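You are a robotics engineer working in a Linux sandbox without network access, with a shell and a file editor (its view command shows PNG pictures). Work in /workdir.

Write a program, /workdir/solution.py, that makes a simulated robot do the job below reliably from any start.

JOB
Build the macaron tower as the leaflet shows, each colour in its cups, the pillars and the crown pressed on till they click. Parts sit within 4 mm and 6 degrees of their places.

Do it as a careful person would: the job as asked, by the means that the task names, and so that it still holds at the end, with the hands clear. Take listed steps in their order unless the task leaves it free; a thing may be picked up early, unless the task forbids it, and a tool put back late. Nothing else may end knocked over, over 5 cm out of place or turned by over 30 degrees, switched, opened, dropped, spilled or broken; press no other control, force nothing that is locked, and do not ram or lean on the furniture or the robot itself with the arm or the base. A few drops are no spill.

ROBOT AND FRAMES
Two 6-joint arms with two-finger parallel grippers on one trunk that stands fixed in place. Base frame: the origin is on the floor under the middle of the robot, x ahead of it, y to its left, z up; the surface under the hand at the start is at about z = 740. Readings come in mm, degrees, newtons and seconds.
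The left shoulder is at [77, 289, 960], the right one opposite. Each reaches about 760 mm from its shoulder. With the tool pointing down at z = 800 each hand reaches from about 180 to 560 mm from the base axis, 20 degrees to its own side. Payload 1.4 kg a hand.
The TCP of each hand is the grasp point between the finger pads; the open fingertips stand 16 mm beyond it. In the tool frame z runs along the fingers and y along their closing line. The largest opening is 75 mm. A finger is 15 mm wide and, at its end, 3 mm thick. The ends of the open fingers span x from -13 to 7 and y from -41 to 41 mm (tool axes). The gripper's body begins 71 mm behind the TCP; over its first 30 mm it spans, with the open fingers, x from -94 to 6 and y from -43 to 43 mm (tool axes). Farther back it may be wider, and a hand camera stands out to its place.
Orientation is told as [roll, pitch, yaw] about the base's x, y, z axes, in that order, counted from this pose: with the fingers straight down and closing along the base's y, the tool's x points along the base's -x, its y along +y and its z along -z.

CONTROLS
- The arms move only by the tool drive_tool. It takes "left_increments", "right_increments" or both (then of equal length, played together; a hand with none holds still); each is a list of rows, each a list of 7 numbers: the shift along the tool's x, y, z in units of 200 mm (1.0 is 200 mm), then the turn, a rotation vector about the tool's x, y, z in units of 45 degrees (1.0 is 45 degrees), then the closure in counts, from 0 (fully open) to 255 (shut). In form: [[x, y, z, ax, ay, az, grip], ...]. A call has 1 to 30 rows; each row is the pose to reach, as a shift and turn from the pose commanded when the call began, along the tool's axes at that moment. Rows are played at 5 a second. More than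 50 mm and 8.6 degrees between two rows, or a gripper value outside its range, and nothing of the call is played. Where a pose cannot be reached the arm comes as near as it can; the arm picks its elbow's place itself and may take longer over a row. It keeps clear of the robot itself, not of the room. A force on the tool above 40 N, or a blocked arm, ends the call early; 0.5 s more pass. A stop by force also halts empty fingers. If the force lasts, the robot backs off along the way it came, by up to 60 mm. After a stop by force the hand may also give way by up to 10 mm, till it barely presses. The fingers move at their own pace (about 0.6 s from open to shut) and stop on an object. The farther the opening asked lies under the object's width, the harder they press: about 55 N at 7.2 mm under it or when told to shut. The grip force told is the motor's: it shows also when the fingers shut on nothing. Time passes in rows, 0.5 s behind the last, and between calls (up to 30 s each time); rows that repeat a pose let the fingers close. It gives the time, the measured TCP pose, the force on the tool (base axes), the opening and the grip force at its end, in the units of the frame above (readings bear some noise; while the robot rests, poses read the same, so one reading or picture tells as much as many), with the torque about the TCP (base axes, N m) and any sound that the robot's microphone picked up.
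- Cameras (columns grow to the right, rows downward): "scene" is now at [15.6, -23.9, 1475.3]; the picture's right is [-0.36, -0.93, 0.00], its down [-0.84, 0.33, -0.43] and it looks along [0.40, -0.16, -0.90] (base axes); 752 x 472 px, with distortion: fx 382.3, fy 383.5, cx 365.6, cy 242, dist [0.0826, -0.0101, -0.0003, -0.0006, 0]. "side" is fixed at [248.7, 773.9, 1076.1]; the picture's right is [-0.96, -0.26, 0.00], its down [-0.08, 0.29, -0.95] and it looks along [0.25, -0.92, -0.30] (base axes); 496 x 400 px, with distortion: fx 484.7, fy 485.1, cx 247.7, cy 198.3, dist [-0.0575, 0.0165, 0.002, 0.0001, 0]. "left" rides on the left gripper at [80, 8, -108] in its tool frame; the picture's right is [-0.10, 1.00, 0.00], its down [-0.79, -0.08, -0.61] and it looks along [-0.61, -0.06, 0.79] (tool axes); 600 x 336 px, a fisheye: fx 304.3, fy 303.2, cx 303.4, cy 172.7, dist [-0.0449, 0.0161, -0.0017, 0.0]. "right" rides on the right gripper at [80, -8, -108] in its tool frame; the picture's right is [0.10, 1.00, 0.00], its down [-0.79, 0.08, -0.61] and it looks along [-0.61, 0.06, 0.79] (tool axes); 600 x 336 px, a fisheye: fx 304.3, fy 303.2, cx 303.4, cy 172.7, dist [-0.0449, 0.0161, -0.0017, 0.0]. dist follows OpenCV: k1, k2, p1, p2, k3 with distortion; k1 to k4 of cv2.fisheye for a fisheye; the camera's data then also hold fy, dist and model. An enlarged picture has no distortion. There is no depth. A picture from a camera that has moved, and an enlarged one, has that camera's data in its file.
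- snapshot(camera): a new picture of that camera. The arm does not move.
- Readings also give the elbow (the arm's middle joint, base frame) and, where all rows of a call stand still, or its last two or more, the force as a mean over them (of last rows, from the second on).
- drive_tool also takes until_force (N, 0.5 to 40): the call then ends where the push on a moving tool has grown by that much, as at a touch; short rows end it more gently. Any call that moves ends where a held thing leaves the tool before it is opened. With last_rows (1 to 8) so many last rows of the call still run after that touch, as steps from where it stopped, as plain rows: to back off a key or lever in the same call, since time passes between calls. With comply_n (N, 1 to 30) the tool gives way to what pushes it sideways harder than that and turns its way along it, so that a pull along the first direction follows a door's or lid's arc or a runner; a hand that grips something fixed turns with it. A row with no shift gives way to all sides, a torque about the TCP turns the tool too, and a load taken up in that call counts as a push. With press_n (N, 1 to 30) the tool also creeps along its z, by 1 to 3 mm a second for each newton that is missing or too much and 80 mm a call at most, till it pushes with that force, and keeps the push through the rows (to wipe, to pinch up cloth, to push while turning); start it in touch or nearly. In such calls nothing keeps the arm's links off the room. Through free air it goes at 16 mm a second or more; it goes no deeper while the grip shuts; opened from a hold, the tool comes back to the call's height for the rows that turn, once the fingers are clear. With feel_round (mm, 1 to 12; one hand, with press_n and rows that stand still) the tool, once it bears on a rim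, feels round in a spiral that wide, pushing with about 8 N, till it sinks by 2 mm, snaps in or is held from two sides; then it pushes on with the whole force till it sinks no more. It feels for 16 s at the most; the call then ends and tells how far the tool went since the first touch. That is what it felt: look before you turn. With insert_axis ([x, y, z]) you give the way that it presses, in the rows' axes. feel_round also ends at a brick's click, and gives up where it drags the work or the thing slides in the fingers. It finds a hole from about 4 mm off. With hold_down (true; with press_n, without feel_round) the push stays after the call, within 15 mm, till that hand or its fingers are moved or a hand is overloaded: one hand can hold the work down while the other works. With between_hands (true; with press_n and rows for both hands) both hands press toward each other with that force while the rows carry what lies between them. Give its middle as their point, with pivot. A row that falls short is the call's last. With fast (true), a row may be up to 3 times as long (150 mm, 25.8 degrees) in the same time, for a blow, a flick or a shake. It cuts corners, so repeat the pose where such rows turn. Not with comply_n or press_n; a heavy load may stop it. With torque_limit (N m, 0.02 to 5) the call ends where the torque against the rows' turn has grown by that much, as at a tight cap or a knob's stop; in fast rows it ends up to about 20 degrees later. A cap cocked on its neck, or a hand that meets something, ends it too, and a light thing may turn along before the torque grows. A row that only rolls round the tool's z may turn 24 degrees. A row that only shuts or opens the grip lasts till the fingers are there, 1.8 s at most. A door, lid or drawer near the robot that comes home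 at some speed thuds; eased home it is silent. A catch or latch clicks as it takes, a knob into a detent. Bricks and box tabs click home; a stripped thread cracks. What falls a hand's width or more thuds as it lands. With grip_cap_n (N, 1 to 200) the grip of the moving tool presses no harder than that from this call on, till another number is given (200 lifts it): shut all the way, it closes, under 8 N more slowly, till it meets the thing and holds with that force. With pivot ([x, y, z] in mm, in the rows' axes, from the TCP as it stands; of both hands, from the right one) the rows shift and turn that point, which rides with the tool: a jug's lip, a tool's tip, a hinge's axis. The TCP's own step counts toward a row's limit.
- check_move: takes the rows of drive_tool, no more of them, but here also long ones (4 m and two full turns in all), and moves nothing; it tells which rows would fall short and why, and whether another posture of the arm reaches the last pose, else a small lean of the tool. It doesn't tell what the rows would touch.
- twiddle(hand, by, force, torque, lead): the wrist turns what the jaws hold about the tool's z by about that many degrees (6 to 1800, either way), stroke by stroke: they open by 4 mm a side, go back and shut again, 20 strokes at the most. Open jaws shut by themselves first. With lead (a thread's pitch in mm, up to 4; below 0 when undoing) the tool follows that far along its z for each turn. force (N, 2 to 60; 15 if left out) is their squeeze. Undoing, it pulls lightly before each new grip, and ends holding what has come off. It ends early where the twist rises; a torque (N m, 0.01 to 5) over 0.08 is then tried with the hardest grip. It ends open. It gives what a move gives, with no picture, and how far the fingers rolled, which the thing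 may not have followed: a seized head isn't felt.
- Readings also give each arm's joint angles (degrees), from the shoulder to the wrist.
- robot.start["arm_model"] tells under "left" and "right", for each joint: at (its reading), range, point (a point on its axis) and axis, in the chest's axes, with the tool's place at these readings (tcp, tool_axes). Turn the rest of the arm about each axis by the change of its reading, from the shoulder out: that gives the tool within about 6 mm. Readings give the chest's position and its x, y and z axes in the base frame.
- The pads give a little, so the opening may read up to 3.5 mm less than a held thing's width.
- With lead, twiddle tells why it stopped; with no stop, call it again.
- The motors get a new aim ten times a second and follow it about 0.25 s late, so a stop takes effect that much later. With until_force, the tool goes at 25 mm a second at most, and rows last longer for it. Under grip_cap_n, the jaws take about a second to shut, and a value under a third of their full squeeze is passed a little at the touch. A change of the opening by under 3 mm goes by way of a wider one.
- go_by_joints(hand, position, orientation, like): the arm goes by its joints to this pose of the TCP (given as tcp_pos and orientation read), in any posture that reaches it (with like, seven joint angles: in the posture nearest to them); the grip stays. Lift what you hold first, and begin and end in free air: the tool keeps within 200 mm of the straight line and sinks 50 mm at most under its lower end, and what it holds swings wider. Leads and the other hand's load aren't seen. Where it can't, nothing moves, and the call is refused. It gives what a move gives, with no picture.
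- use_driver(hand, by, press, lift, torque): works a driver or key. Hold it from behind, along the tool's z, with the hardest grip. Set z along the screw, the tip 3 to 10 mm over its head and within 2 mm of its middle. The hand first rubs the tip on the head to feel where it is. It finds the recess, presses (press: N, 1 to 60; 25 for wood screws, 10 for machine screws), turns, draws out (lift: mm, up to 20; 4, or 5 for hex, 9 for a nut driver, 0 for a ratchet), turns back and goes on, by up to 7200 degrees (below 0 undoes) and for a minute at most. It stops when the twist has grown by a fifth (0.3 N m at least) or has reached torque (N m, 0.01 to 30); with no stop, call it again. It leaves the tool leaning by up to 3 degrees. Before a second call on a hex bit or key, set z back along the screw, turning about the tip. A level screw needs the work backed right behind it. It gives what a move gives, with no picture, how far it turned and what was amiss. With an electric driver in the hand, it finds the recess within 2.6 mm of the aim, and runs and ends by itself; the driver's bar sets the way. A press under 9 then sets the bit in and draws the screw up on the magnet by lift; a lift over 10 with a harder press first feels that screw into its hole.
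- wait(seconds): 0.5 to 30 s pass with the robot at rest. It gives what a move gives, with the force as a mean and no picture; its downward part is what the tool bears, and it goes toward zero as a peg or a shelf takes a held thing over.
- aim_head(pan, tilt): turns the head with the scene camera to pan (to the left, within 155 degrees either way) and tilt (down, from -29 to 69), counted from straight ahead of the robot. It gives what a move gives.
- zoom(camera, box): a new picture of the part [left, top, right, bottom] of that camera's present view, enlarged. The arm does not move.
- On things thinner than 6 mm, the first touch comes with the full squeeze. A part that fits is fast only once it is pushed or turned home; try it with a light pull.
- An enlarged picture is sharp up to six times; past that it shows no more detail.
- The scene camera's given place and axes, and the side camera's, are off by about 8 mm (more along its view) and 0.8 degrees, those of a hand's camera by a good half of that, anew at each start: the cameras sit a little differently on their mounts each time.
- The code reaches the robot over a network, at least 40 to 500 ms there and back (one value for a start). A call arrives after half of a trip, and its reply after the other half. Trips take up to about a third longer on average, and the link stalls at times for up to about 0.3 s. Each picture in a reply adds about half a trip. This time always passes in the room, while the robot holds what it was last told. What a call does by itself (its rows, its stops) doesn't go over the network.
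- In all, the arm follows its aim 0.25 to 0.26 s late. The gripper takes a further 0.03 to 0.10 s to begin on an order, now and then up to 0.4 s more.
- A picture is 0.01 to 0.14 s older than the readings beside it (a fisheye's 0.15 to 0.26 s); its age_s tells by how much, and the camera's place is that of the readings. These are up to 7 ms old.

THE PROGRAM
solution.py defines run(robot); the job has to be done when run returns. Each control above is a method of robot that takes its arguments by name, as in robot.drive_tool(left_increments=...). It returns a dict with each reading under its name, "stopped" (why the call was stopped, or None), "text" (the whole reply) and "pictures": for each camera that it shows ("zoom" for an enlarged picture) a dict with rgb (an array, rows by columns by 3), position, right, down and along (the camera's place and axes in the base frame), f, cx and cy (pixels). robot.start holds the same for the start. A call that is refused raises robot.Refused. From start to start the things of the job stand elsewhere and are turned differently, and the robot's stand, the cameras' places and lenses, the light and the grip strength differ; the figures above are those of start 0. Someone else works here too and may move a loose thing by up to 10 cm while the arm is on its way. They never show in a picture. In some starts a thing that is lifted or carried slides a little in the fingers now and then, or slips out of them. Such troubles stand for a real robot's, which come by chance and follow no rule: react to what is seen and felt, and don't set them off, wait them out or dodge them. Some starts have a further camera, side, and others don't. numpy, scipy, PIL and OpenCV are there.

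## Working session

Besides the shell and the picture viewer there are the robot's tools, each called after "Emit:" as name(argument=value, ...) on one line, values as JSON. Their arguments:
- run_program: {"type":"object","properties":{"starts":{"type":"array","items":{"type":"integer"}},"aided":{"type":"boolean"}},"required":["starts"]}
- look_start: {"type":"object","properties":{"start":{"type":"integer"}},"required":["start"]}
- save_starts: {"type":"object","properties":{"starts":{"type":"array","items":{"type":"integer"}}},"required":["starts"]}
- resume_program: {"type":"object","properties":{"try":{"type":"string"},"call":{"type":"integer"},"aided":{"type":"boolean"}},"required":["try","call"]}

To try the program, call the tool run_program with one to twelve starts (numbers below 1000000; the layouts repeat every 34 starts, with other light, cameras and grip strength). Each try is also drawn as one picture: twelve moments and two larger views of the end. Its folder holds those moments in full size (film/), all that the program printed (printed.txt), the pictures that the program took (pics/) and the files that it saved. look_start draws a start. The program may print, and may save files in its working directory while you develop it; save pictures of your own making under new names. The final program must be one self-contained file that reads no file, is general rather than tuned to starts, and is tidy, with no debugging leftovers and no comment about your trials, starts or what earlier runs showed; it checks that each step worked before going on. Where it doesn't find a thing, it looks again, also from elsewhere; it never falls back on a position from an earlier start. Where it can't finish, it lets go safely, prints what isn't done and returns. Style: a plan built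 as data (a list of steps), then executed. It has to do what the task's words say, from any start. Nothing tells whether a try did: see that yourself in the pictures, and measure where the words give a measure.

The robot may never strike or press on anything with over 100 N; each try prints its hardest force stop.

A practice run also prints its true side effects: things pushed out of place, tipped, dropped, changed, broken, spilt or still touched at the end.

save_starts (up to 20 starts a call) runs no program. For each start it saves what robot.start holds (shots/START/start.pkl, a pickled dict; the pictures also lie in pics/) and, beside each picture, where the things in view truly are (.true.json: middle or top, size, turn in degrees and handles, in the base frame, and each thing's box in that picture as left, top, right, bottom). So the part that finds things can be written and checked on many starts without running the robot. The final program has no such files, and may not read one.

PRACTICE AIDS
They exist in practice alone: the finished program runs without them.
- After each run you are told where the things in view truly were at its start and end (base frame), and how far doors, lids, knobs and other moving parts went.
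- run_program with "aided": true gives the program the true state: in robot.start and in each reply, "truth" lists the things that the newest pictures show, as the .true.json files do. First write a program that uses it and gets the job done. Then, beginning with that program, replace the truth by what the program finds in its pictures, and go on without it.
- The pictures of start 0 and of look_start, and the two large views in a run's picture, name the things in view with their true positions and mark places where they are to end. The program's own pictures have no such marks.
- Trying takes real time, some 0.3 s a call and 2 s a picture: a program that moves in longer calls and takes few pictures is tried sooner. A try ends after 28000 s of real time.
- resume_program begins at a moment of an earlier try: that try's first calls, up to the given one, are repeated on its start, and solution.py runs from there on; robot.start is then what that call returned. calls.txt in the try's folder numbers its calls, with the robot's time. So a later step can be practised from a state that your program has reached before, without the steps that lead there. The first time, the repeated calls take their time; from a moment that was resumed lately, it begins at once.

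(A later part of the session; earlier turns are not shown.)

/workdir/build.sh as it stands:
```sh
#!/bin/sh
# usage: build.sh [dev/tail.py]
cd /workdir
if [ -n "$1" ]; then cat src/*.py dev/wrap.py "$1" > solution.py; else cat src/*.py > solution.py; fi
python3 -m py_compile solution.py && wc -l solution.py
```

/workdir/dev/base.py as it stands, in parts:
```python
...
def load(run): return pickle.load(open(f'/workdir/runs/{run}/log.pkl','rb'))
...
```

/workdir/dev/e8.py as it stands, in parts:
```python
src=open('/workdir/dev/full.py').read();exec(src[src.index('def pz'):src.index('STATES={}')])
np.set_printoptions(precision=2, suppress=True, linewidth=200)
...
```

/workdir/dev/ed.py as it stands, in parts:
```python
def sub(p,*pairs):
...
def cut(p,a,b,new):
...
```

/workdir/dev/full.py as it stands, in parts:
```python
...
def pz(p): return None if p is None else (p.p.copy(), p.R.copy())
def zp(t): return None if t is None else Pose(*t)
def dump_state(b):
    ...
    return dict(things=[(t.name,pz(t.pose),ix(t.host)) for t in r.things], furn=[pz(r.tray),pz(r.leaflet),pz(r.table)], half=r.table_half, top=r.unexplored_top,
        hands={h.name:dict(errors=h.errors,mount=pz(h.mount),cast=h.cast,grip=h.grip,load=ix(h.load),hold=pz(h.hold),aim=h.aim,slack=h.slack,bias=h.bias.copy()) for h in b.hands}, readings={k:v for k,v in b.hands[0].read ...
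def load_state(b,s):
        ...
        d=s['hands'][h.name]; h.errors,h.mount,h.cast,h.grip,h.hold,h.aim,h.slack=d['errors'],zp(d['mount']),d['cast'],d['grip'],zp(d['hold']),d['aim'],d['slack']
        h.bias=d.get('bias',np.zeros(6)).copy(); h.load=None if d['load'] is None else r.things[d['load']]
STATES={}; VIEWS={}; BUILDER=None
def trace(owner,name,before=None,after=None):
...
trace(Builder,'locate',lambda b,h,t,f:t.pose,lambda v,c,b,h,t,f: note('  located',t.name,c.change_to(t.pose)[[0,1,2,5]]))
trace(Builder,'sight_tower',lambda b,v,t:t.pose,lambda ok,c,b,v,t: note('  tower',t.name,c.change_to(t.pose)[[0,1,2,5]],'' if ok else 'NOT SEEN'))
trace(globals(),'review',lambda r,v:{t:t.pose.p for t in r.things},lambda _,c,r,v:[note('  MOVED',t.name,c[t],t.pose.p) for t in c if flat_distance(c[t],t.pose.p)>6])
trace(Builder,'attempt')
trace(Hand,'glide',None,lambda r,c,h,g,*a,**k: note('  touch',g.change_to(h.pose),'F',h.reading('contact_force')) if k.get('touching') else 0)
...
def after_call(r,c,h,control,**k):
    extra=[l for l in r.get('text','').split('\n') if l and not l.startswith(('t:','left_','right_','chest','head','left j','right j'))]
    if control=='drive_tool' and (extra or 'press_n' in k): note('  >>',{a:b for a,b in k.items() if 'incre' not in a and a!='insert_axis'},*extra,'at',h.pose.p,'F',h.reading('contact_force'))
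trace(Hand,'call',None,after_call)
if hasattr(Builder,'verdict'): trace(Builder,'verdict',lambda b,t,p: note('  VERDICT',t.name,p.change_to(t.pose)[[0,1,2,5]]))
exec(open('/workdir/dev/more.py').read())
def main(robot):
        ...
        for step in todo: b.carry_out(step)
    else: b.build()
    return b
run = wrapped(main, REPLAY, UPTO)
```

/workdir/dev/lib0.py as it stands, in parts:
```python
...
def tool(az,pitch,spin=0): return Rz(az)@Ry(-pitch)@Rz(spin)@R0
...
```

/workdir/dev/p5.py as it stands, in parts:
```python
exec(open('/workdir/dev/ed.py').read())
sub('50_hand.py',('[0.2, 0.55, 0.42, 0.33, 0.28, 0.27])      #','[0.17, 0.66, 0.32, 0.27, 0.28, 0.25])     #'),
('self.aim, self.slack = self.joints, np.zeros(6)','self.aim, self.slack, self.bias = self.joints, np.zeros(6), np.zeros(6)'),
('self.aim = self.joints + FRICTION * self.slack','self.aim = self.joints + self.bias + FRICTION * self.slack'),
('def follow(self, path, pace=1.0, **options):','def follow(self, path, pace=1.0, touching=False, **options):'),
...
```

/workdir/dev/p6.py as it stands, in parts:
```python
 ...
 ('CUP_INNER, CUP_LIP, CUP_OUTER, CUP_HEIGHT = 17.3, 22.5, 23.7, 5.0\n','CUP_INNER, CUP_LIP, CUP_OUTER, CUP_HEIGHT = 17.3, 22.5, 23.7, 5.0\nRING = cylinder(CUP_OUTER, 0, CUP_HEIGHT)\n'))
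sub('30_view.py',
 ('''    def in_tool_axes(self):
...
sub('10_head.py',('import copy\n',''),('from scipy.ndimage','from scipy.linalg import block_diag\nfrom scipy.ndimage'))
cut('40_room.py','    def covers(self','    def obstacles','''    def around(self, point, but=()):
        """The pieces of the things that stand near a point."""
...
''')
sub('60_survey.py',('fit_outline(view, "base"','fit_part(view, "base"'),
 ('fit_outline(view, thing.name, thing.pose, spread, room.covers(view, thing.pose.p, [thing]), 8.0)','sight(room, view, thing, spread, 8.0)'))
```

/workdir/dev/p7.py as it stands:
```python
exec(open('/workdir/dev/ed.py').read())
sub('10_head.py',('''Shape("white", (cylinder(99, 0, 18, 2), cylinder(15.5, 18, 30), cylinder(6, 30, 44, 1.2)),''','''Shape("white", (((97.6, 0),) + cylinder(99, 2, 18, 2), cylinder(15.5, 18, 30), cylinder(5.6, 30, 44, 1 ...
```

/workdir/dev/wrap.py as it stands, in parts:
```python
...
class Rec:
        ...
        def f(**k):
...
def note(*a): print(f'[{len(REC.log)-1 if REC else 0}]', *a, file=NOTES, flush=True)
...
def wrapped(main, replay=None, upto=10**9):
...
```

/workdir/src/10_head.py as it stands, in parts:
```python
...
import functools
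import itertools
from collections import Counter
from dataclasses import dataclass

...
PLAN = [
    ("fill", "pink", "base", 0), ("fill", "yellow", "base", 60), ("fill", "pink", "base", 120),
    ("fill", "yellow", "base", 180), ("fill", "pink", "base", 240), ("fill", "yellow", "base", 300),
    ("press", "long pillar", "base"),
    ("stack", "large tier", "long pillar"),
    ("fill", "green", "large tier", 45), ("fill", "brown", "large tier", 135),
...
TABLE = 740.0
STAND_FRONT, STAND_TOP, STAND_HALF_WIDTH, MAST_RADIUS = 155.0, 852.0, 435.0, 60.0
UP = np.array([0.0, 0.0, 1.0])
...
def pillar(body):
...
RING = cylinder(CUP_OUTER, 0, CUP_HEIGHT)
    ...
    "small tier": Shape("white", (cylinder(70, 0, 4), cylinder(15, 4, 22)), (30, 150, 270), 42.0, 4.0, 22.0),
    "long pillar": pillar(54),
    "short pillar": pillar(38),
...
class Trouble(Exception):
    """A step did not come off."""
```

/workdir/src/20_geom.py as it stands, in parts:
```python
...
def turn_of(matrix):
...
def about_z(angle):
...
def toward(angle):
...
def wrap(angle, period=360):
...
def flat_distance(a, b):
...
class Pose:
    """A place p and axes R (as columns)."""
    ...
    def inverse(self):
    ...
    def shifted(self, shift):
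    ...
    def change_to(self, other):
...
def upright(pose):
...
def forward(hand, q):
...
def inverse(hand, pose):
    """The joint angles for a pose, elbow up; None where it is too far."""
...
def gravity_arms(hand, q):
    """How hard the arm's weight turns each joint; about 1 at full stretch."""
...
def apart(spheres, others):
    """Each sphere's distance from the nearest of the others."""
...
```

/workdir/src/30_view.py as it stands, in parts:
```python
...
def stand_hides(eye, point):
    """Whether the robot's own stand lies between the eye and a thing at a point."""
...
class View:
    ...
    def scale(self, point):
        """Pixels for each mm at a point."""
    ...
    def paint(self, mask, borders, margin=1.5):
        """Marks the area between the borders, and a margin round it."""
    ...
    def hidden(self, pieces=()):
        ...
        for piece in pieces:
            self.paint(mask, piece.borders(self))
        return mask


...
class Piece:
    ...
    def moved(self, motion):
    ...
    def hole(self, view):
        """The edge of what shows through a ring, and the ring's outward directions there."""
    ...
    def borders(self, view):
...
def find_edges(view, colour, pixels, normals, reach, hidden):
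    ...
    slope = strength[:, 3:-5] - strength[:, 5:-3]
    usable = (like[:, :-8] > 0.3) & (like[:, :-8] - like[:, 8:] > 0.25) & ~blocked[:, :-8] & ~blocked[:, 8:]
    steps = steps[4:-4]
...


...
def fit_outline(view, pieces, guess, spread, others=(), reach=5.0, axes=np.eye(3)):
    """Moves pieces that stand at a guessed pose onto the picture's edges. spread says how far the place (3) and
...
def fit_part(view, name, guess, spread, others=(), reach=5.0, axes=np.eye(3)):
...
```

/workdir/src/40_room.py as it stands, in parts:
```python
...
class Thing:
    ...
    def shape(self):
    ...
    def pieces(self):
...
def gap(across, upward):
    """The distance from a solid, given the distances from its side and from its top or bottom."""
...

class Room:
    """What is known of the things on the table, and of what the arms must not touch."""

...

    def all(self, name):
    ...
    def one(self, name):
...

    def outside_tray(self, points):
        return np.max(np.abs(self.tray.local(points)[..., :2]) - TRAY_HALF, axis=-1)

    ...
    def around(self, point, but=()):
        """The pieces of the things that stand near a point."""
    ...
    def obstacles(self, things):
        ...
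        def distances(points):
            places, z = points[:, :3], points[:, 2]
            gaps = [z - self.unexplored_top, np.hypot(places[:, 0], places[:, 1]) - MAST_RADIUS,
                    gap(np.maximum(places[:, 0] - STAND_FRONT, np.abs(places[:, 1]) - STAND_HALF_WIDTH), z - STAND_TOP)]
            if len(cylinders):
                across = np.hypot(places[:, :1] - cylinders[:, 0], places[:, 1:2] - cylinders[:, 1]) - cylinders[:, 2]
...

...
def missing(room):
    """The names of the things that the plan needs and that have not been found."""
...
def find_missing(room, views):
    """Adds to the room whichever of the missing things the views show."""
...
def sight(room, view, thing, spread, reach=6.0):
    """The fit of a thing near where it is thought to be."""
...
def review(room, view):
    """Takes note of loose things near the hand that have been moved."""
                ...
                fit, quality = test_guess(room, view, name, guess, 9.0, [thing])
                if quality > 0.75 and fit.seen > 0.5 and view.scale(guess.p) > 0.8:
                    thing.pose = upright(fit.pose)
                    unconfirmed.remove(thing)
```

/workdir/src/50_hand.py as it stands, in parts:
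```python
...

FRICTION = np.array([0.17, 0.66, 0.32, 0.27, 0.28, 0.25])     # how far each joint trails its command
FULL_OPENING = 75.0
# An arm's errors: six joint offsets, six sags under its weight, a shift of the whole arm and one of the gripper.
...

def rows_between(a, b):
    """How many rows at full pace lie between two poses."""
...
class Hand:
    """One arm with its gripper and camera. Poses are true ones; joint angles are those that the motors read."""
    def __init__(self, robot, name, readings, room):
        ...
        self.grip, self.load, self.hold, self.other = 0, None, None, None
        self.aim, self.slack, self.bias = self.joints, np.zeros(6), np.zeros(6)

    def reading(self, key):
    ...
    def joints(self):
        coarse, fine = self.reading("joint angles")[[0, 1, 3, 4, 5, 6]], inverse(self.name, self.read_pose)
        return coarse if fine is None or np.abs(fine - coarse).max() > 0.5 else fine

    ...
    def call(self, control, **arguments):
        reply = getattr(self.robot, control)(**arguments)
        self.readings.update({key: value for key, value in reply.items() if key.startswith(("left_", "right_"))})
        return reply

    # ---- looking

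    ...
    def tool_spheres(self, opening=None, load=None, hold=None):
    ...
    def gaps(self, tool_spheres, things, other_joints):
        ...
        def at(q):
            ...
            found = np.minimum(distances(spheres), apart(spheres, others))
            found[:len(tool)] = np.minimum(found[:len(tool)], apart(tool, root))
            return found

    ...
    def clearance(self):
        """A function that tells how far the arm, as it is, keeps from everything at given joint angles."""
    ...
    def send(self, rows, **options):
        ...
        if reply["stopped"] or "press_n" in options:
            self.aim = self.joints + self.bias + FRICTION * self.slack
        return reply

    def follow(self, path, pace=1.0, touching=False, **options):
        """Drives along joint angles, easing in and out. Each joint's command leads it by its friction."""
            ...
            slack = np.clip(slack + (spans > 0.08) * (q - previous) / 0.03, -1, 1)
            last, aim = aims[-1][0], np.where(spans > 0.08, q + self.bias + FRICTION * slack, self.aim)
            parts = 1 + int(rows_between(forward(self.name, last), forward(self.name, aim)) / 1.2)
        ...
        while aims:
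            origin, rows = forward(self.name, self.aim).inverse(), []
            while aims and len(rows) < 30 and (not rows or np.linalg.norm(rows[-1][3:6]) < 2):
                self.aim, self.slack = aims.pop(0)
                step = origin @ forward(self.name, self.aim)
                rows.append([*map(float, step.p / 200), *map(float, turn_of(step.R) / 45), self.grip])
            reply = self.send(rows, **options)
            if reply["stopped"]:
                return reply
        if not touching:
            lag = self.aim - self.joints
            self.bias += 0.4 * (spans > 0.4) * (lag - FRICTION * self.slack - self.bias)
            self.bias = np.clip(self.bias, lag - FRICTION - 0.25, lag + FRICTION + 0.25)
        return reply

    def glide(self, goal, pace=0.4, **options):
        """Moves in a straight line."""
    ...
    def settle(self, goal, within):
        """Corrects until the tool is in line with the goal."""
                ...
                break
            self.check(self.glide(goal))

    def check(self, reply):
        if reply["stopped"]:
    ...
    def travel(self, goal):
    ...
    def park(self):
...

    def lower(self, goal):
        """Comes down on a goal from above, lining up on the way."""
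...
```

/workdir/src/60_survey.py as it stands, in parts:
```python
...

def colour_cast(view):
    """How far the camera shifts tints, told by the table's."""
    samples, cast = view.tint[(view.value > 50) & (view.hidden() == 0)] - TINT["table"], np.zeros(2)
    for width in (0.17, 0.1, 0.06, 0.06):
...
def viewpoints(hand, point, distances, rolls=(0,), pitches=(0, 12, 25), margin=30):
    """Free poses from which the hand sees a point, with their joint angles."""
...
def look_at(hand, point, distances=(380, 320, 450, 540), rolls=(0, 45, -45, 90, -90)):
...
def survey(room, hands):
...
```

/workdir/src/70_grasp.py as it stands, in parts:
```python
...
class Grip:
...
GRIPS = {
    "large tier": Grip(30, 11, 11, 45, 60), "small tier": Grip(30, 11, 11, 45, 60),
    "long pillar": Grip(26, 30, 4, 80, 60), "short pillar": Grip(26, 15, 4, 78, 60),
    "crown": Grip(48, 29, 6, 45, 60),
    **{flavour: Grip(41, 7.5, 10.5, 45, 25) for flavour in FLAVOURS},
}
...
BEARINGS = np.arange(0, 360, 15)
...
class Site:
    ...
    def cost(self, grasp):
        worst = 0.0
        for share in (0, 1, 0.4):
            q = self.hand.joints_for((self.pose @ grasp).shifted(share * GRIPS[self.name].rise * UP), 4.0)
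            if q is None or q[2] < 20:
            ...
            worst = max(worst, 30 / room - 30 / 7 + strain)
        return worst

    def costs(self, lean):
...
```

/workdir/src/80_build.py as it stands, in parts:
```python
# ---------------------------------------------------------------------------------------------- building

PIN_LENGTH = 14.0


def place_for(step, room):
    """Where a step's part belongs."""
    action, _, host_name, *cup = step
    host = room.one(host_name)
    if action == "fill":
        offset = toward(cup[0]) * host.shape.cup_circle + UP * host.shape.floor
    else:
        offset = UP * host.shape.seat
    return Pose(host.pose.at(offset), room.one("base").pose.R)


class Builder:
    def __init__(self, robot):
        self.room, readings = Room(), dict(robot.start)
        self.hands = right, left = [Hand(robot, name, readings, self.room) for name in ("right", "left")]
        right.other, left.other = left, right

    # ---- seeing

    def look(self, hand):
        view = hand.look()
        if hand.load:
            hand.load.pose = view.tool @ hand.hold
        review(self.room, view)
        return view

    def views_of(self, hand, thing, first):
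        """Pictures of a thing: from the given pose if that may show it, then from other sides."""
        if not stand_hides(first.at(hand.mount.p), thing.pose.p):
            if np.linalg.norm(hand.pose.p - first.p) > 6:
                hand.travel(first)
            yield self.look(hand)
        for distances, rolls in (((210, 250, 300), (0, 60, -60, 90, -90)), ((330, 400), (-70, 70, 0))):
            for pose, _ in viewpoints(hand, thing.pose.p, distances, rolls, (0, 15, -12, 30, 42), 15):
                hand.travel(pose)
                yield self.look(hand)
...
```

```bash
cd /workdir && python3 - <<'EOF'
import pickle
L=pickle.load(open('runs/017_start31/log.pkl','rb'))
r=L[165]['r'];print({k:v for k,v in r.items() if not k.startswith(('left_','right_','truth','pictures','text'))});print(r['text'][-300:])
L=pickle.load(open('runs/017_start14/log.pkl','rb'))
seen=set()
for i,e in enumerate(L):
    t=[l for l in e['r'].get('text','').split('\n') if l and not l.startswith(('t:','left_','right_','chest','head'))]
    if e['c']=='drive_tool' and t and t[0][:25] not in seen: seen.add(t[0][:25]);print(i,e['r']['stopped'],t)
EOF
python3 dev/calls.py 017_start31 160 168 | cut -c1-220;python3 dev/calls.py 017_start31 181 189 | cut -c1-220; grep -n "touch\|settled" runs/017_start31/notes.txt | sed -n '/\[16[0-9]\]\|\[18[0-9]\]/p'
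```

```text
{'stopped': None, 't': 335.2, "right joints allow a turn about the tool's z of": [130.0, -120.0], 'chest position': [-0.2, 0.2, 959.9], 'chest axes': [[1.0, 0.0, 0.0003], [0.0, 1.0, -0.0002], [-0.0003, 0.0002, 1.0]], 'heard': 'snap'}
orce: 55.4
right_joint angles: [14.9, 13.6, 0.0, 130.3, 35.6, 93.0, -1.8]
right_elbow: [137.1, -279.4, 1216.7]
right joints allow a turn about the tool's z of: [130.0, -120.0]
chest position: [-0.2, 0.2, 959.9]
chest axes: [[1.0, 0.0, 0.0003], [0.0, 1.0, -0.0002], [-0.0003, 0.0002, 1.0]]
heard: snap
1 None ["left joints allow a turn about the tool's z of: [100.0, -140.0]"]
2 None ["right joints allow a turn about the tool's z of: [100.0, -140.0]"]
101 None ["right hand out of reach, approached as far as the arm can: row 3 (row 3: the arm would meet the robot's body; short by 4.0 mm and 0.0 degrees)", "right joints allow a turn about the tool's z of: [80.0, 0.0]"]
160 snapshot right
161 drive_tool right 6  t 327.5 [285.3, -249.8, 833.3] q [ 15.   10.1 129.1  40.2  92.9  -2. ] F [-0.1, 0.0, 0.1] w 24.3 56.2
162 drive_tool right 3  t 328.8 [285.6, -249.9, 834.3] q [ 15.1   9.9 128.9  40.4  93.1  -2. ] F [0.0, 0.0, -2.0] w 24.3 56.3
163 drive_tool right 6  t 330.6 [287.3, -249.1, 826.9] q [ 15.2  11.3 129.4  38.6  93.1  -2. ] F [0.1, 0.1, 0.8] w 24.3 56.0
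164 drive_tool right 6  t 332.5 [287.3, -249.6, 819.8] q [ 15.   12.5 129.9  37.   93.1  -1.8] F [0.7, 0.3, 0.9] w 24.3 56.2
165 drive_tool right 10 {'press_n': 25, 'insert_axis': [0.0006641785706824777, -0.004068175974027623, 0.9999915043694475]} t 335.2 [287.7, -250.0, 813.5] q [ 14.9  13.6 130.3  35.6  93.   -1.8] F [-1.8, 1.9, 23.8] w 24.3
166 drive_tool right 1  t 336.3 [283.0, -251.5, 793.4] q [ 14.9  16.8 132.3  31.3  93.2  -1.9] F [-1.9, 1.3, 6.0] w 39.8 0.0
167 drive_tool right 9  t 338.8 [282.8, -251.9, 851.8] q [ 14.9   7.9 126.9  45.4  93.2  -1.9] F [-0.3, -0.2, -1.0] w 39.8 0.1
168 snapshot right
181 drive_tool right 5  t 361.7 [287.9, -248.2, 883.7] q [ 13.    3.4 123.2  51.3  93.1  11.1] F [-0.5, -0.2, -1.5] w 31.3 56.0
182 drive_tool right 3  t 363.0 [287.6, -249.1, 884.3] q [ 13.    3.5 122.9  51.8  93.5  11.5] F [-1.7, -1.1, -1.8] w 31.3 56.0
183 drive_tool right 3  t 364.2 [288.3, -248.3, 887.7] q [ 13.    3.1 122.6  52.2  93.3  11.3] F [0.5, -0.8, -1.9] w 31.3 56.0
184 drive_tool right 3  t 365.5 [289.4, -248.2, 886.6] q [ 13.    3.9 122.1  52.4  93.2  11. ] F [-0.7, -0.6, -2.1] w 31.3 56.0
185 drive_tool right 7  t 367.6 [291.0, -248.7, 873.9] q [ 12.9   5.2 123.7  49.3  93.4  11.1] F [-0.2, 0.1, -0.5] w 31.3 55.7
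186 drive_tool right 7  t 369.7 [289.5, -247.9, 860.4] q [ 13.    6.7 125.6  46.3  93.3  11.3] F [-1.4, 0.2, 0.3] w 31.3 56.0
187 drive_tool right 7  t 371.8 [289.5, -247.8, 849.5] q [ 13.    8.4 126.5  44.2  93.3  11.3] F [1.1, 0.8, 5.6] w 31.3 56.6
188 drive_tool right 1  t 372.8 [293.9, -246.4, 848.6] q [ 13.1   8.4 126.5  43.1  93.3  11.3] F [0.2, 0.4, 0.5] w 44.1 0.1
189 drive_tool right 7  t 374.9 [293.4, -246.2, 896.1] q [ 13.1   3.4 120.2  54.1  93.2  11.5] F [0.3, -0.9, -1.1] w 44.1 0.0
98:[162]   settled 1 [-0.4  0.2 -0.5]
99:[163]   touch [1.4 1.  0.2 0.  0.1 0.1] F [0.1 0.1 0.8]
100:[164]   touch [ 1.5  0.5 -0.9  0.   0.2 -0.3] F [0.7 0.3 0.9]
113:[184]   settled 3 [ 0.2  0.  -1. ]
114:[185]   touch [ 1.9 -0.5  0.3 -0.2  0.3  0. ] F [-0.2  0.1 -0.5]
115:[186]   touch [ 0.6  0.4 -1.2 -0.1  0.7 -0.1] F [-1.4  0.2  0.3]
116:[187]   touch [ 0.7  0.5  1.9 -0.2  1.1 -0.1] F [1.1 0.8 5.6]
```

```bash
cd /workdir && cat > dev/e9.py <<'EOF'
def main(robot):
    def go(tag,rows,**k):
        r=robot.drive_tool(right_increments=rows,**k)
        note(tag,r['t'],r['right_tcp_pos'],r['right_orientation'],'F',r['right_contact_force'],r['right_torque'],r['right_grip_width'],r['stopped'],[l for l in r['text'].split('\n') if not l.startswith(('t:','left_','right_','chest','head','right j'))])
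    Z=[0,0,0,0,0,0,255]
    go('hold',[Z]*2)
    go('p1',[Z]*10,press_n=1)
    go('p1',[Z]*10,press_n=1)
    go('p35',[Z]*15,press_n=35-5)
    go('p1',[Z]*15,press_n=1)
    go('feel',[Z]*3,press_n=25,feel_round=3)
    go('hold',[Z]*2)
    go('p1',[Z]*15,press_n=1)
    go('pull',[[0,0,-.03,0,0,0,255]]*3)
    go('pull',[[0,0,-.03,0,0,0,255]]*3)
    go('pull',[[0,0,-.03,0,0,0,255]]*3)
    go('back',[[0,0,.09*k/3,0,0,0,255] for k in (1,2,3,3)])
    go('open',[[0,0,0,0,0,0,120]])
run=wrapped(main)
EOF
./build.sh dev/e9.py
```

```text
1703 solution.py
```

Emit:
resume_program(try="017_start31", call=165)

```text
start 31: the program ran to its end; ended at 378 s after 13 calls; force stops 0; side effects: none; picture: runs/019_start31/film.png
truly, at the start (base frame, mm): tower base middle [289.0, -247.0, 762.0], turned 179.0 degrees; large tier middle [303.0, -618.0, 751.0], turned -102.0 degrees; small tier middle [515.0, -674.0, 751.0], turned 20.0 degrees; pink display macaron middle [187.0, -77.0, 755.0], turned 77.0 degrees; yellow display macaron middle [360.0, 227.0, 753.0], turned -170.0 degrees; pink display macaron middle [385.0, 45.0, 757.0], turned -90.0 degrees; yellow display macaron middle [512.0, 227.0, 753.0], turned 72.0 degrees; pink display macaron middle [285.0, -20.0, 757.0], turned -159.0 degrees; yellow display macaron middle [603.0, 214.0, 753.0], turned -123.0 degrees; green display macaron middle [432.0, -45.0, 757.0], turned -3.0 degrees; brown display macaron middle [626.0, -1.0, 753.0], turned 41.0 degrees; green display macaron middle [542.0, 102.0, 757.0], turned -107.0 degrees; brown display macaron middle [230.0, 129.0, 757.0], turned -159.0 degrees; purple display macaron middle [344.0, 105.0, 757.0], turned -95.0 degrees; purple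 display macaron middle [267.0, 208.0, 753.0], turned -156.0 degrees; purple display macaron middle [426.0, -132.0, 753.0], turned -93.0 degrees
truly, at the end (base frame, mm): tower base middle [289.0, -248.0, 762.0], turned 179.0 degrees; large tier middle [303.0, -618.0, 751.0], turned -102.0 degrees; small tier middle [515.0, -674.0, 751.0], turned 20.0 degrees; pink display macaron middle [322.0, -307.0, 771.0], turned 76.0 degrees; yellow display macaron middle [354.0, -250.0, 772.0], turned 143.0 degrees; pink display macaron middle [216.0, -244.0, 773.0], turned -121.0 degrees; yellow display macaron middle [253.0, -190.0, 772.0], turned 117.0 degrees; pink display macaron middle [323.0, -190.0, 771.0], turned -178.0 degrees; yellow display macaron middle [252.0, -307.0, 772.0], turned -168.0 degrees; green display macaron middle [432.0, -45.0, 757.0], turned -3.0 degrees; brown display macaron middle [626.0, -1.0, 753.0], turned 41.0 degrees; green display macaron middle [542.0, 102.0, 757.0], turned -107.0 degrees; brown display macaron middle [230.0, 129.0, 757.0], turned -159.0 degrees; purple display macaron middle [344.0, 105.0, 757.0], turned -95.0 degrees; purple display macaron middle [267.0, 208.0, 753.0], turned -156.0 degrees; purple display macaron middle [426.0, -132.0, 753.0], turned -93.0 degrees
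calls 14 wall 107 in robot 107
```

```bash
cd /workdir && cat runs/019_start31/notes.txt
```

```text
[1] hold 336.3 [287.7, -249.9, 813.5] [-3.1, -0.4, 16.8] F [-2.9, 1.6, 24.7] [-0.04, -0.21, -0.02] 24.8 None []
[2] p1 339.0 [287.2, -249.5, 814.8] [-3.1, -0.4, 16.7] F [0.1, 0.9, 3.4] [-0.13, -0.11, -0.02] 24.8 None []
[3] p1 341.7 [287.1, -249.7, 814.8] [-3.1, -0.4, 16.7] F [-0.1, 0.9, 1.7] [-0.1, -0.04, -0.04] 24.8 None []
[4] p35 345.4 [286.4, -250.5, 811.3] [-3.0, 0.2, 16.7] F [-2.9, 2.0, 29.2] [-0.03, -0.34, 0.0] 24.8 None []
[5] p1 349.0 [287.5, -249.5, 814.8] [-3.0, -0.2, 16.7] F [1.2, 1.0, 4.0] [-0.13, -0.08, 0.02] 24.8 None []
[6] feel 366.3 [287.5, -249.5, 814.3] [-2.9, -0.4, 16.5] F [-3.4, -0.8, 8.8] [0.25, -0.3, 0.1] 24.8 None ['the right tool went since the first touch: [0.0, 0.0, -0.1]']
[7] hold 367.4 [287.5, -249.6, 814.4] [-2.9, -0.4, 16.5] F [-2.4, -0.5, 8.4] [0.15, -0.15, 0.02] 24.8 None []
[8] p1 371.1 [287.4, -249.4, 814.7] [-2.9, -0.4, 16.6] F [-1.5, -0.8, 3.4] [0.03, -0.08, 0.01] 24.8 None []
[9] pull 372.4 [286.8, -249.3, 814.9] [-2.9, -0.2, 16.6] F [-1.9, -0.6, -2.0] [-0.02, -0.1, 0.0] 24.8 None []
[10] pull 373.6 [286.7, -249.5, 818.7] [-2.9, 0.3, 16.6] F [0.6, -0.2, -1.2] [0.05, 0.0, -0.01] 24.8 None ['heard: pop']
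[11] pull 374.9 [286.9, -249.3, 824.3] [-2.9, 0.3, 16.7] F [-0.2, 0.6, -1.6] [0.0, -0.04, 0.0] 24.8 None []
[12] back 376.4 [287.8, -249.4, 814.8] [-2.9, 0.0, 16.5] F [-0.7, -0.2, 2.9] [0.01, -0.13, -0.02] 24.8 None ['heard: snap']
[13] open 377.5 [287.4, -249.3, 812.5] [-3.0, 0.4, 16.6] F [-1.5, 0.1, 0.4] [0.01, 0.05, -0.02] 39.5 None []
```

```bash
cd /workdir && python3 dev/tr.py 017_start31 pink,yellow,green,brown,tier,base 60 222 | cut -c1-250; python3 dev/tr.py 017_start0 pink,base 50 131 | cut -c1-250; python3 - <<'EOF'
import pickle
L=pickle.load(open('/workdir/runs/017_start31/log.pkl','rb'))
T=L[206]['r']['truth'];T=T['things'] if isinstance(T,dict) else T
for t in T[:3]: print(t)
EOF
```

```text
64 t 138.0 ('tower ', [289, -247, 762], 179.0, 0) ('large ', [303, -618, 751], -102.0, 0) ('small ', [515, -674, 751], 20.0, 0) ('pink d', [322, -306, 771], 76.0, 0) ('yellow', [360, 227, 753], -170.0, 0) ('pink d', [385, 45, 757], -90.0, 0) ('yellow
72 t 156.4 ('yellow', [358, -247, 815], 142.0, 1)
78 t 164.9 ('yellow', [353, -250, 772], 143.0, 7)
86 t 179.5 ('pink d', [322, -190, 810], -178.0, 1)
91 t 186.6 ('pink d', [322, -190, 772], -178.0, 4)
101 t 208.1 ('yellow', [257, -187, 812], 117.0, 1)
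106 t 215.3 ('yellow', [253, -190, 772], 117.0, 6) ('pink d', [323, -190, 772], -178.0, 4)
119 t 246.4 ('pink d', [216, -245, 811], -124.0, 0)
124 t 253.4 ('pink d', [216, -244, 773], -121.0, 10)
133 t 274.4 ('yellow', [362, 19, 799], -152.0, 0)
140 t 291.4 ('yellow', [360, 19, 757], -152.0, 0)
146 t 303.1 ('yellow', [249, -305, 811], -168.0, 1) ('green ', [432, -45, 757], -3.0, 1)
151 t 310.2 ('yellow', [252, -307, 772], -168.0, 6)
168 t 338.8 ('pink d', [322, -307, 771], 76.0, 0)
180 t 359.7 ('large ', [283, -250, 886], -61.0, 1)
190 t 374.9 ('large ', [289, -247, 833], -61.0, 0) ('yellow', [354, -250, 772], 143.0, 7) ('pink d', [323, -190, 772], -178.0, 3)
200 t 395.8 ('green ', [337, -263, 882], 13.0, 9) ('green ', [540, 95, 757], -108.0, 0) ('brown ', [229, 129, 757], -160.0, 0)
206 t 404.2 ('large ', [288, -248, 833], -56.0, 0) ('green ', [339, -258, 840], 17.0, 0)
215 t 421.9 ('green ', [539, 95, 757], -108.0, 0) ('brown ', [302, -196, 880], -126.0, 3)
221 t 430.4 ('large ', [289, -248, 833], -56.0, 0) ('brown ', [298, -197, 840], -125.0, 0)
55 t 117.4 ('tower ', [411, -205, 762], -93.0, 0) ('pink d', [358, 138, 757], -20.0, 0) ('pink d', [660, 197, 753], 171.0, 0) ('pink d', [409, -271, 809], 31.0, 1)
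60 t 124.5 ('pink d', [406, -273, 771], 30.0, 2)
125 t 247.3 ('pink d', [468, -173, 813], -66.0, 1)
130 t 254.3 ('pink d', [469, -175, 772], -65.0, 6)
{'name': 'tower base', 'centre': [289.0, -247.0, 762.0], 'size': [198.0, 198.0, 44.0], 'yaw': 179.0, 'tilt': 0, 'foot_top_z': [740.0, 784.0]}
{'name': 'large tier', 'centre': [288.0, -248.0, 833.0], 'size': [160.0, 160.0, 22.0], 'yaw': -56.0, 'tilt': 0, 'foot_top_z': [822.0, 844.0]}
{'name': 'small tier', 'centre': [515.0, -674.0, 751.0], 'size': [140.0, 140.0, 22.0], 'yaw': 20.0, 'tilt': 0, 'foot_top_z': [740.0, 762.0]}
```

```bash
cd /workdir && cat > dev/p8.py <<'EOF'
exec(open('/workdir/dev/ed.py').read())
sub('10_head.py',('STAND_FRONT, STAND_TOP, STAND_HALF_WIDTH, MAST_RADIUS = 155.0, 852.0, 435.0, 60.0','STAND_FRONT, STAND_TOP, STAND_HALF_WIDTH, MAST_RADIUS = 155.0, 852.0, 435.0, 60.0'),
  ('"long pillar": pillar(54)','"long pillar": pillar(52.5)'))
sub('30_view.py',
 ('& ~blocked[:, :-8] & ~blocked[:, 8:]','& ~blocked[:, 4:-4] & ~blocked[:, 8:]'),
 ('self.paint(mask, piece.borders(self))','self.paint(mask, piece.borders(self), 0.5 if piece.solid is RING else 1.5)'))
sub('40_room.py',
 ('''    def outside_tray(''','''    def loose(self, name):
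        return [thing for thing in self.all(name) if not thing.built]

    @property
    def deck(self):
        """The tower's top plate."""
        return max((thing for thing in self.things if thing.built and thing.shape.colour == "white"),
                   key=lambda thing: thing.pose.p[2])

    def outside_tray('''),
 ('''            gaps = [z - self.unexplored_top, np.hypot(places[:, 0], places[:, 1]) - MAST_RADIUS,
                    gap(np.maximum(places[:, 0] - STAND_FRONT, np.abs(places[:, 1]) - STAND_HALF_WIDTH), z - STAND_TOP)]
''','''            gaps = [z - self.unexplored_top, np.hypot(places[:, 0], places[:, 1]) - MAST_RADIUS, gap_to_stand(places)]
'''),
 ('''class Room:''','''def gap_to_stand(points):
    return gap(np.maximum(points[:, 0] - STAND_FRONT, np.abs(points[:, 1]) - STAND_HALF_WIDTH), points[:, 2] - STAND_TOP)


class Room:'''),
 ('''                if quality > 0.75 and fit.seen > 0.5 and view.scale(guess.p) > 0.8:
                    thing.pose = upright(fit.pose)
                    unconfirmed.remove(thing)
''','''                if quality > 0.75 and fit.seen > 0.5 and view.scale(guess.p) > 0.8:
                    if flat_distance(thing.pose.p, fit.pose.p) > 20 or flat_distance(fit.pose.p, view.tool.p) < 40:
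                        thing.pose = upright(fit.pose)
                    unconfirmed.remove(thing)


def sight_tower(room, view):
    """Corrects the tower's place, and how its top plate is turned. Tells whether the picture showed them."""
    deck, tower = room.deck, [thing for thing in room.things if thing.built]
    parts = [deck] + [thing for thing in tower if thing.shape.colour == "gold"]

    def move(motion):
        shift = motion.at(deck.pose.p) - deck.pose.p
        for thing in tower:
            thing.pose = motion @ thing.pose if deck in (thing, thing.host) else thing.pose.shifted(shift)

    for reach in (4.0, 10.0):
        level = Pose((TABLE - room.one("base").pose.p[2]) * UP)
        fit = fit_outline(view, [piece.moved(level) for part in parts for piece in part.pieces()], level @ deck.pose,
                          [reach, reach, 2.5, 0.3, 0.3, reach], room.around(deck.pose.p, parts), reach)
        if fit.good and fit.count > 35:
            move(upright(fit.pose) @ deck.pose.inverse())
            return True
    return False
'''))
cut('50_hand.py','FRICTION =','FULL_OPENING','')
sub('50_hand.py',
 ('def rows_between','''def friction(hand, q):
    """How far each joint trails its command."""
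    return np.array([0.2, 0.14, 0.2, 0.28, 0.22, 0.25]) + [0, 0.88, 0.25, 0.16, 0.35, 0] * np.abs(gravity_arms(hand, q))


def rows_between'''),
 ('self.aim, self.slack, self.bias = self.joints, np.zeros(6), np.zeros(6)','self.aim, self.slack = self.joints, np.zeros(6)\n        self.snags, self.clicked = [], False'),
 ('np.abs(fine - coarse).max() > 0.5','np.abs(fine - coarse).max() > 0.2'),
 ('''("left_", "right_"))})
''','''("left_", "right_"))})
        for sound in re.findall("snap|click|pop", reply.get("heard") or ""):
            self.clicked = sound != "pop"
'''),
 ('''            found[:len(tool)] = np.minimum(found[:len(tool)], apart(tool, root))
''','''            as_read = gap_to_stand(forward(self.name, q).at(tool_spheres[:, :3])) - tool_spheres[:, 3] - 3
            found[:len(tool)] = np.min([found[:len(tool)], apart(tool, root), as_read], axis=0)
'''),
 ('self.aim = self.joints + self.bias + FRICTION * self.slack','self.aim = self.joints + friction(self.name, self.joints) * self.slack'),
 ('q + self.bias + FRICTION * slack','q + friction(self.name, q) * slack'),
 ('''            origin, rows = forward(self.name, self.aim).inverse(), []
''','''            origin, rows = self.aim, []
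'''),
 ('''                step = origin @ forward(self.name, self.aim)
                rows.append([*map(float, step.p / 200), *map(float, turn_of(step.R) / 45), self.grip])
''','''                rows.append(self.row(origin, self.aim))
'''),
 ('''    def follow(self''','''    def row(self, origin, aim):
        step = forward(self.name, origin).inverse() @ forward(self.name, aim)
        return [*map(float, step.p / 200), *map(float, turn_of(step.R) / 45), self.grip]

    def follow(self'''),
 ('''        if not touching:
            lag = self.aim - self.joints
            self.bias += 0.4 * (spans > 0.4) * (lag - FRICTION * self.slack - self.bias)
            self.bias = np.clip(self.bias, lag - FRICTION - 0.25, lag + FRICTION + 0.25)
''','''        if not touching and np.linalg.norm(self.reading("contact_force")) < 12:
            q, lag = self.joints, friction(self.name, self.joints)
            self.aim = np.clip(self.aim + 0.4 * (spans > 0.4) * (q + lag * self.slack - self.aim),
                               q - lag - 0.3, q + lag + 0.3)
'''),
 ('''        if reply["stopped"]:
            raise Trouble(f"the {self.name} hand was stopped: {reply['stopped']}")
''','''        if reply["stopped"]:
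            self.snag(f"the {self.name} hand was stopped: {reply['stopped']}")

    def snag(self, what):
        """Gives up a move, and remembers to avoid this pose."""
        self.snags.append(self.pose)
        raise Trouble(what)
'''),
 ('''            self.check(self.glide(goal))

''','''            if self.pose.p[2] > goal.p[2] + 7 and self.reading("contact_force")[2] > 5:
                self.snag(f"something is under the {self.name} hand")
            self.check(self.glide(goal))

'''))
cut('50_hand.py','    def lower(self',None,'''    def lower(self, goal, within=2.0):
        """Comes down on a goal from above, lining up on the way."""
        above = goal.shifted(9 * UP)
        for _ in range(3):
            self.check(self.glide(above))
            self.settle(above, 1.8)
            self.check(self.glide(goal, 0.2, touching=True))
            if flat_distance(self.pose.p, goal.p) < within:
                break
        short = self.pose.p[2] - goal.p[2]
        if 2.5 < short < 9:
            self.check(self.glide(goal.shifted(-short * UP), 0.2, touching=True))
        if self.pose.p[2] > goal.p[2] + 6:
            self.snag(f"something is under the {self.name} hand")

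    def rise(self, height):
        self.check(self.glide(self.pose.shifted(height * UP)))

    def set_opening(self, opening, **options):
        """Opens or shuts the fingers. The joints are relaxed first, so that the jolt does not shift the hand."""
        origin, parts = self.aim, 1 + int(rows_between(forward(self.name, self.aim), self.read_pose))
        self.aim, self.slack = self.joints, np.zeros(6)
        rows = [self.row(origin, aim) for aim in [*np.linspace(origin, self.aim, parts + 1)[1:], self.aim]]
        self.grip = int(round(255 * np.clip(1 - opening / FULL_OPENING, 0, 1)))
        return self.send(rows + [self.row(origin, self.aim)], **options)

    def push(self, force):
        """Presses straight down, then takes the push off again."""
        for newtons in (force, 1):
            self.send([[0, 0, 0, 0, 0, 0, self.grip]] * 15, press_n=newtons,
                      insert_axis=[float(v) for v in -self.pose.R[2]])
''')
sub('10_head.py',('import itertools\n','import itertools\nimport re\n'))
sub('70_grasp.py',('Grip(30, 11, 11, 45, 60), "small tier": Grip(30, 11, 11, 45, 60)','Grip(30, 11.5, 11, 45, 60), "small tier": Grip(30, 11.5, 11, 45, 60)'),
 ('Grip(41, 7.5, 10.5, 45, 25)','Grip(41, 8, 10.5, 45, 25)'),
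 ('''        worst = 0.0
''','''        tool, worst = self.pose @ grasp, 0.0
'''),
 ('(self.pose @ grasp).shifted(share','tool.shifted(share'),
 ('''        return worst
''','''        return worst + 15 * sum(rows_between(tool, snag) < 3.5 and flat_distance(tool.p, snag.p) < 40
                                for snag in self.hand.snags)
'''))
open('/workdir/src/80_build.py','w').write('''

# ---------------------------------------------------------------------------------------------- building

PIN_LENGTH = 14.0
PECKS = [np.zeros(3)] + [toward(angle) * radius for radius in (1.8, 3.4) for angle in range(0, 360, 60)]


def place_for(step, room):
    """Where a step's part belongs."""
    action, _, host_name, *cup = step
    host = room.one(host_name)
    if action == "fill":
        offset = toward(cup[0]) * host.shape.cup_circle + UP * host.shape.floor
    else:
        offset = UP * host.shape.seat
    return Pose(host.pose.at(offset), room.one("base").pose.R)


class Builder:
    def __init__(self, robot):
        self.room, readings = Room(), dict(robot.start)
        self.hands = right, left = [Hand(robot, name, readings, self.room) for name in ("right", "left")]
        right.other, left.other = left, right

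    # ---- seeing

    def look(self, hand):
        view = hand.look()
        if hand.load:
            hand.load.pose = view.tool @ hand.hold
        review(self.room, view)
        return view

    def views_of(self, hand, thing, first):
        """Pictures of a thing: from the given pose if that may show it, then from other sides."""
        if not stand_hides(first.at(hand.mount.p), thing.pose.p):
            if np.linalg.norm(hand.pose.p - first.p) > 6:
                hand.travel(first)
            yield self.look(hand)
        for distances, rolls in (((210, 250, 300), (0, 60, -60, 90, -90)), ((330, 400), (-70, 70, 0))):
            for pose, _ in viewpoints(hand, thing.pose.p, distances, rolls, (0, 15, -12, 30, 42), 15):
                hand.travel(pose)
                yield self.look(hand)
                break

    def locate(self, hand, thing, first):
        """Finds out just where a loose thing is."""
        for view in self.views_of(hand, thing, first):
            if flat_distance(thing.pose.p, self.room.deck.pose.p) < 100:
                sight_tower(self.room, view)
            fit = sight(self.room, view, thing, [5, 5, 2, 1, 1, 4])
            if fit.good:
                thing.pose = upright(fit.pose)
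                return
        self.room.things.remove(thing)
        raise Trouble(f"the {thing.name} is not where it was")

    def sight_load(self, view):
        """Corrects how the load lies in the fingers."""
        hand, load = view.hand, view.hand.load
        for spread, reach in (([1.5, 0.5, 1.5, 0.5, 2, 1], 3.0), ([6, 1, 6, 2, 8, 8], 10.0)):
            fit = fit_part(view, load.name, load.pose, spread, self.room.around(load.pose.p, [load]), reach, view.tool.R)
            if fit.good:
                load.pose, hand.hold = fit.pose, view.tool.inverse() @ fit.pose
                return
        raise Trouble(f"the {load.name} does not show between the fingers")

    def search(self, name):
        """Looks the whole table over for a thing that has gone missing."""
        for hand in self.hands:
            hand.other.park()
            views = []
            for x, y in SEARCH[hand.name]:
                views += filter(None, [look_at(hand, np.array([x, y, TABLE]))])
                find_missing(self.room, views)
                if self.room.loose(name):
                    return
        raise Trouble(f"the {name} is not to be seen")

    # ---- handling

    def take(self, thing, way):
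        hand, grip, expected = way.hand, GRIPS[thing.name], thing.pose
        hand.other.park()
        if abs(hand.opening - grip.width - PLAY) > 2:
            hand.set_opening(grip.width + PLAY)
        self.locate(hand, thing, (expected @ way.grasp).shifted(grip.rise * UP))
        if flat_distance(expected.p, thing.pose.p) > 12 or abs(wrap(expected.yaw - thing.pose.yaw)) > 8:
            raise Trouble(f"the {thing.name} has been moved")
        grasp = thing.pose @ way.grasp
        if flat_distance(hand.pose.p, grasp.p) > 15 or rows_between(hand.pose, grasp.shifted(grip.rise * UP)) > 1:
            hand.travel(grasp.shifted(grip.rise * UP))
        hand.lower(grasp)
        hand.set_opening(0, grip_cap_n=grip.force)
        if not -5 < hand.opening - grip.width < 4:
            hand.snag(f"the fingers did not close on the {thing.name}")
        hold = hand.pose.inverse() @ thing.pose
        hand.load, hand.hold, thing.host = thing, hold.shifted([0, -hold.at(UP * grip.low)[1], 0]), None
        hand.rise(grip.rise)

    def let_go(self, hand):
        thing, grip = hand.load, GRIPS[hand.load.name]
        thing.pose = upright(hand.pose @ hand.hold)
        hand.set_opening(grip.width + PLAY)
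        hand.load = None
        hand.rise(grip.rise)

    def put_down(self, hand, goal):
        hand.travel(goal.shifted(40 * UP) @ hand.hold.inverse())
        self.sight_load(self.look(hand))
        hand.lower(goal.shifted(-UP) @ hand.hold.inverse(), 4.0)
        self.let_go(hand)

    def line_up(self, step, way, height):
        """Brings the load above its place. Gives the tool's pose with the load in that place."""
        hand = way.hand
        hand.travel(way.goal.shifted(height * UP) @ hand.hold.inverse())
        view = self.look(hand)
        self.sight_load(view)
        if not sight_tower(self.room, view) and step[0] != "stack":
            hand.snag("the tower does not show")
        return Pose(place_for(step, self.room).p, way.goal.R) @ hand.hold.inverse()

    def fill(self, step, way):
        way.hand.lower(self.line_up(step, way, 35), 1.2)

    def thread(self, hand, goal, top):
        """Lowers the load over a pin whose tip it meets at a height above its goal, feeling about for the hole.
        Gives the goal at which it went over."""
        for peck in PECKS:
            above = goal.shifted(peck + (top + 4) * UP)
            hand.check(hand.glide(above))
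            hand.settle(above, 1.0)
            hand.check(hand.glide(goal.shifted(peck + (top - 10) * UP), 0.1, touching=True))
            if hand.pose.p[2] < goal.p[2] + top - 6:
                return goal.shifted(peck)
        hand.snag(f"the {hand.load.name} does not go over its pin")

    def press(self, step, way):
        hand = way.hand
        hand.clicked = False
        goal = self.thread(hand, self.line_up(step, way, 55), PIN_LENGTH)
        hand.check(hand.glide(goal.shifted(-5 * UP), 0.1, touching=True))
        if not hand.clicked:
            hand.push(25)
        if not hand.clicked:
            hand.snag(f"the {hand.load.name} did not click")

    def stack(self, step, way):
        hand = way.hand
        goal = self.thread(hand, self.line_up(step, way, 60), PIN_LENGTH + hand.load.shape.seat)
        hand.check(hand.glide(goal.shifted(-UP), 0.1, touching=True))
        if hand.pose.p[2] > goal.p[2] + 5:
            hand.push(12)
        if hand.pose.p[2] > goal.p[2] + 6:
            hand.snag(f"the {hand.load.name} does not slide down its pillar")

    def inspect(self, step, hand, thing):
        """Makes sure that a part sits in its place, and from then on counts it as part of the tower."""
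        action, host = step[0], self.room.one(step[2])
        if action != "fill":
            thing.pose, thing.host = place_for(step, self.room), host
        for view in self.views_of(hand, thing, hand.pose):
            if sight_tower(self.room, view):
                place = place_for(step, self.room)
                fit = sight(self.room, view, thing, [3, 3, 0.3 if action == "fill" else 3, 0.5, 0.5, 1], 4.0)
                if fit.good:
                    break
        else:
            self.room.things.remove(thing)
            raise Trouble(f"the {thing.name} is not to be seen in its place")
        self.verdict(thing, place, fit)
        thing.host = host
        if action == "fill":
            thing.pose = place

    def verdict(self, thing, place, fit):
        pass

    # ---- the steps

    def planner(self, thing):
        return Planner(self.hands, thing, [other for other in self.room.things if other is not thing])

    def attempt(self, step):
        action, name = step[:2]
        while True:
            if not self.room.loose(name):
                self.search(name)
            goal = place_for(step, self.room)
            thing = min(self.room.loose(name), key=lambda thing: flat_distance(thing.pose.p, goal.p))
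            planner = self.planner(thing)
            way = planner.direct(goal)
            if way:
                break
            way = planner.nearer(self.room, goal)
            if not way:
                raise Trouble(f"the {name} is out of reach")
            self.take(thing, way)
            self.put_down(way.hand, way.goal)
        self.take(thing, way)
        getattr(self, action)(step, way)
        self.let_go(way.hand)
        self.inspect(step, way.hand, thing)

    def free_hands(self):
        """Leaves each hand open and empty, above the work."""
        for hand in self.hands:
            load = hand.load
            if load and hand.opening < GRIPS[load.name].width - 8:
                self.room.things.remove(load)
                hand.load = None
            if not hand.load and hand.grip == 255:
                hand.set_opening(max(hand.opening + PLAY, 40))
            if hand.clearance()(hand.joints) < 15:
                hand.glide(hand.pose.shifted(45 * UP))
            if hand.load:
                self.put_down(hand, self.planner(load).aside(self.room, hand))

    def carry_out(self, step):
        for _ in range(5):
            try:
                return self.attempt(step)
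            except Trouble:
                self.free_hands()
        self.attempt(step)

    def build(self):
        survey(self.room, {hand.name: hand for hand in self.hands})
        base = self.room.one("base")
        base.pose = Pose(base.pose.p, about_z(-90 + wrap(base.pose.yaw + 90, 60)))
        for step in PLAN:
            self.carry_out(step)
        for hand in self.hands:
            hand.park()


def run(robot):
    Builder(robot).build()
''')
open('/workdir/src/70_grasp.py','a').write('''
    def aside(self, room, hand):
        """A free spot at which the hand can leave the thing, as it holds it."""
        for spot in free_spots(room, self.thing):
            site = Site(hand, self.thing.name, spot, self.others)
            turns = [Pose([0, 0, 0], about_z(bearing)) for bearing in BEARINGS]
            costs = [site.cost(turned @ hand.hold.inverse()) for turned in turns]
            if min(costs) < 12:
                return spot @ turns[np.argmin(costs)]
        raise Trouble(f"there is no room to put the {self.thing.name} down")
''')
sub('60_survey.py',('''

def colour_cast''','''SEARCH = {"right": ((330, -20), (330, -250), (330, -520), (560, -620), (520, -350), (540, -60)),
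          "left": ((330, 100), (600, 90), (340, 290), (600, 290))}


def colour_cast'''))
EOF
python3 dev/p8.py && python3 - <<'EOF'
p='/workdir/dev/full.py';s=open(p).read()
s=s.replace("slack=h.slack,bias=h.bias.copy())","slack=h.slack,snags=[pz(x) for x in h.snags])").replace("h.bias=d.get('bias',np.zeros(6)).copy(); ","h.snags=[zp(x) for x in d.get('snags',[])]; ")
s=s.replace("trace(Builder,'sight_tower',lambda b,v,t:t.pose,lambda ok,c,b,v,t: note('  tower',t.name,c.change_to(t.pose)[[0,1,2,5]],'' if ok else 'NOT SEEN'))",
"trace(globals(),'sight_tower',lambda r,v:r.deck.pose,lambda ok,c,r,v: note('  tower',r.deck.name,c.change_to(r.deck.pose)[[0,1,2,5]],'z0 %.1f'%(r.one('base').pose.p[2]-TABLE),'twist %.1f'%wrap(r.deck.pose.yaw-r.one('base').pose.yaw),'' if ok else 'NOT SEEN'))")
s=s.replace("lambda b,t,p: note('  VERDICT',t.name,p.change_to(t.pose)[[0,1,2,5]])","lambda b,t,p,f: note('  VERDICT',t.name,p.change_to(f.pose)[[0,1,2,5]],'%.2f %d'%(f.share,f.count))")
s=s.replace("'left j','right j'))]\n    if control=='drive_tool' and (extra","'left j','right j'))]\n    if control=='drive_tool' and (extra")
s=s.replace("trace(Builder,'attempt')","trace(Builder,'attempt');trace(Builder,'free_hands');trace(Builder,'search',lambda b,n:note(' SEARCH',n))\ntrace(Hand,'set_opening',lambda h,*a,**k:h.pose,lambda r,c,h,o,**k: note('  jaw',o,c.change_to(h.pose)[:3]))")
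s=s.replace("    else: b.build()\n","    else: b.build()\n    note('FINISHED')\n")
open(p,'w').write(s)
EOF
echo > dev/cfg.py; ./build.sh dev/full.py && python3 dev/c2.py | cut -d'|' -f2 | paste - - -
```

```text
1860 solution.py
 pink [0. 0. 0.] 0.00 0	 pink [-0.8 -0.6 -0.1] 1.00 72 fill 1.00	 yellow [ 0.  0. -0.] 0.00 0
 yellow [-5.9 -0.8 -0.9] 0.94 31 fill 1.00	 pink [-1.3 -1.8 -0.3] 1.00 45	 pink [-1.  -0.7  0.2] 0.99 71 fill 1.00
 yellow [-0.  0. -0.] 0.00 0	 yellow [ 0.3 -1.   0.1] 1.00 30 fill 1.00	 yellow [-1.3  0.4 -0.2] 1.00 31 fill 1.00
 pink [-1.  -1.3 -0.4] 1.00 42	 pink [-0.4 -0.2 -1.1] 0.97 70 fill 1.00	 yellow [-0.8 -1.  -0.1] 0.94 30
 yellow [-1.7 -0.4 -0.1] 1.00 24 fill 1.00	 long pillar [-1.3 -0.9  1.2] 0.94 34	 long pillar [-0.6  0.4  0.5] 0.98 50 fill 0.98
 large tier [-0.8 -0.3  1.1] 0.97 190	 large tier [-1.5 -0.5  0.5] 0.97 173 fill 0.82	 green [-1.   0.3  1.2] 0.84 37
 green [-1.6  2.9 -0.2] 0.81 58 fill 1.00	 brown [-0.2 -1.3 -0.2] 0.86 24	 brown [-2.5 -0.6 -0.2] 1.00 28 fill 1.00
```

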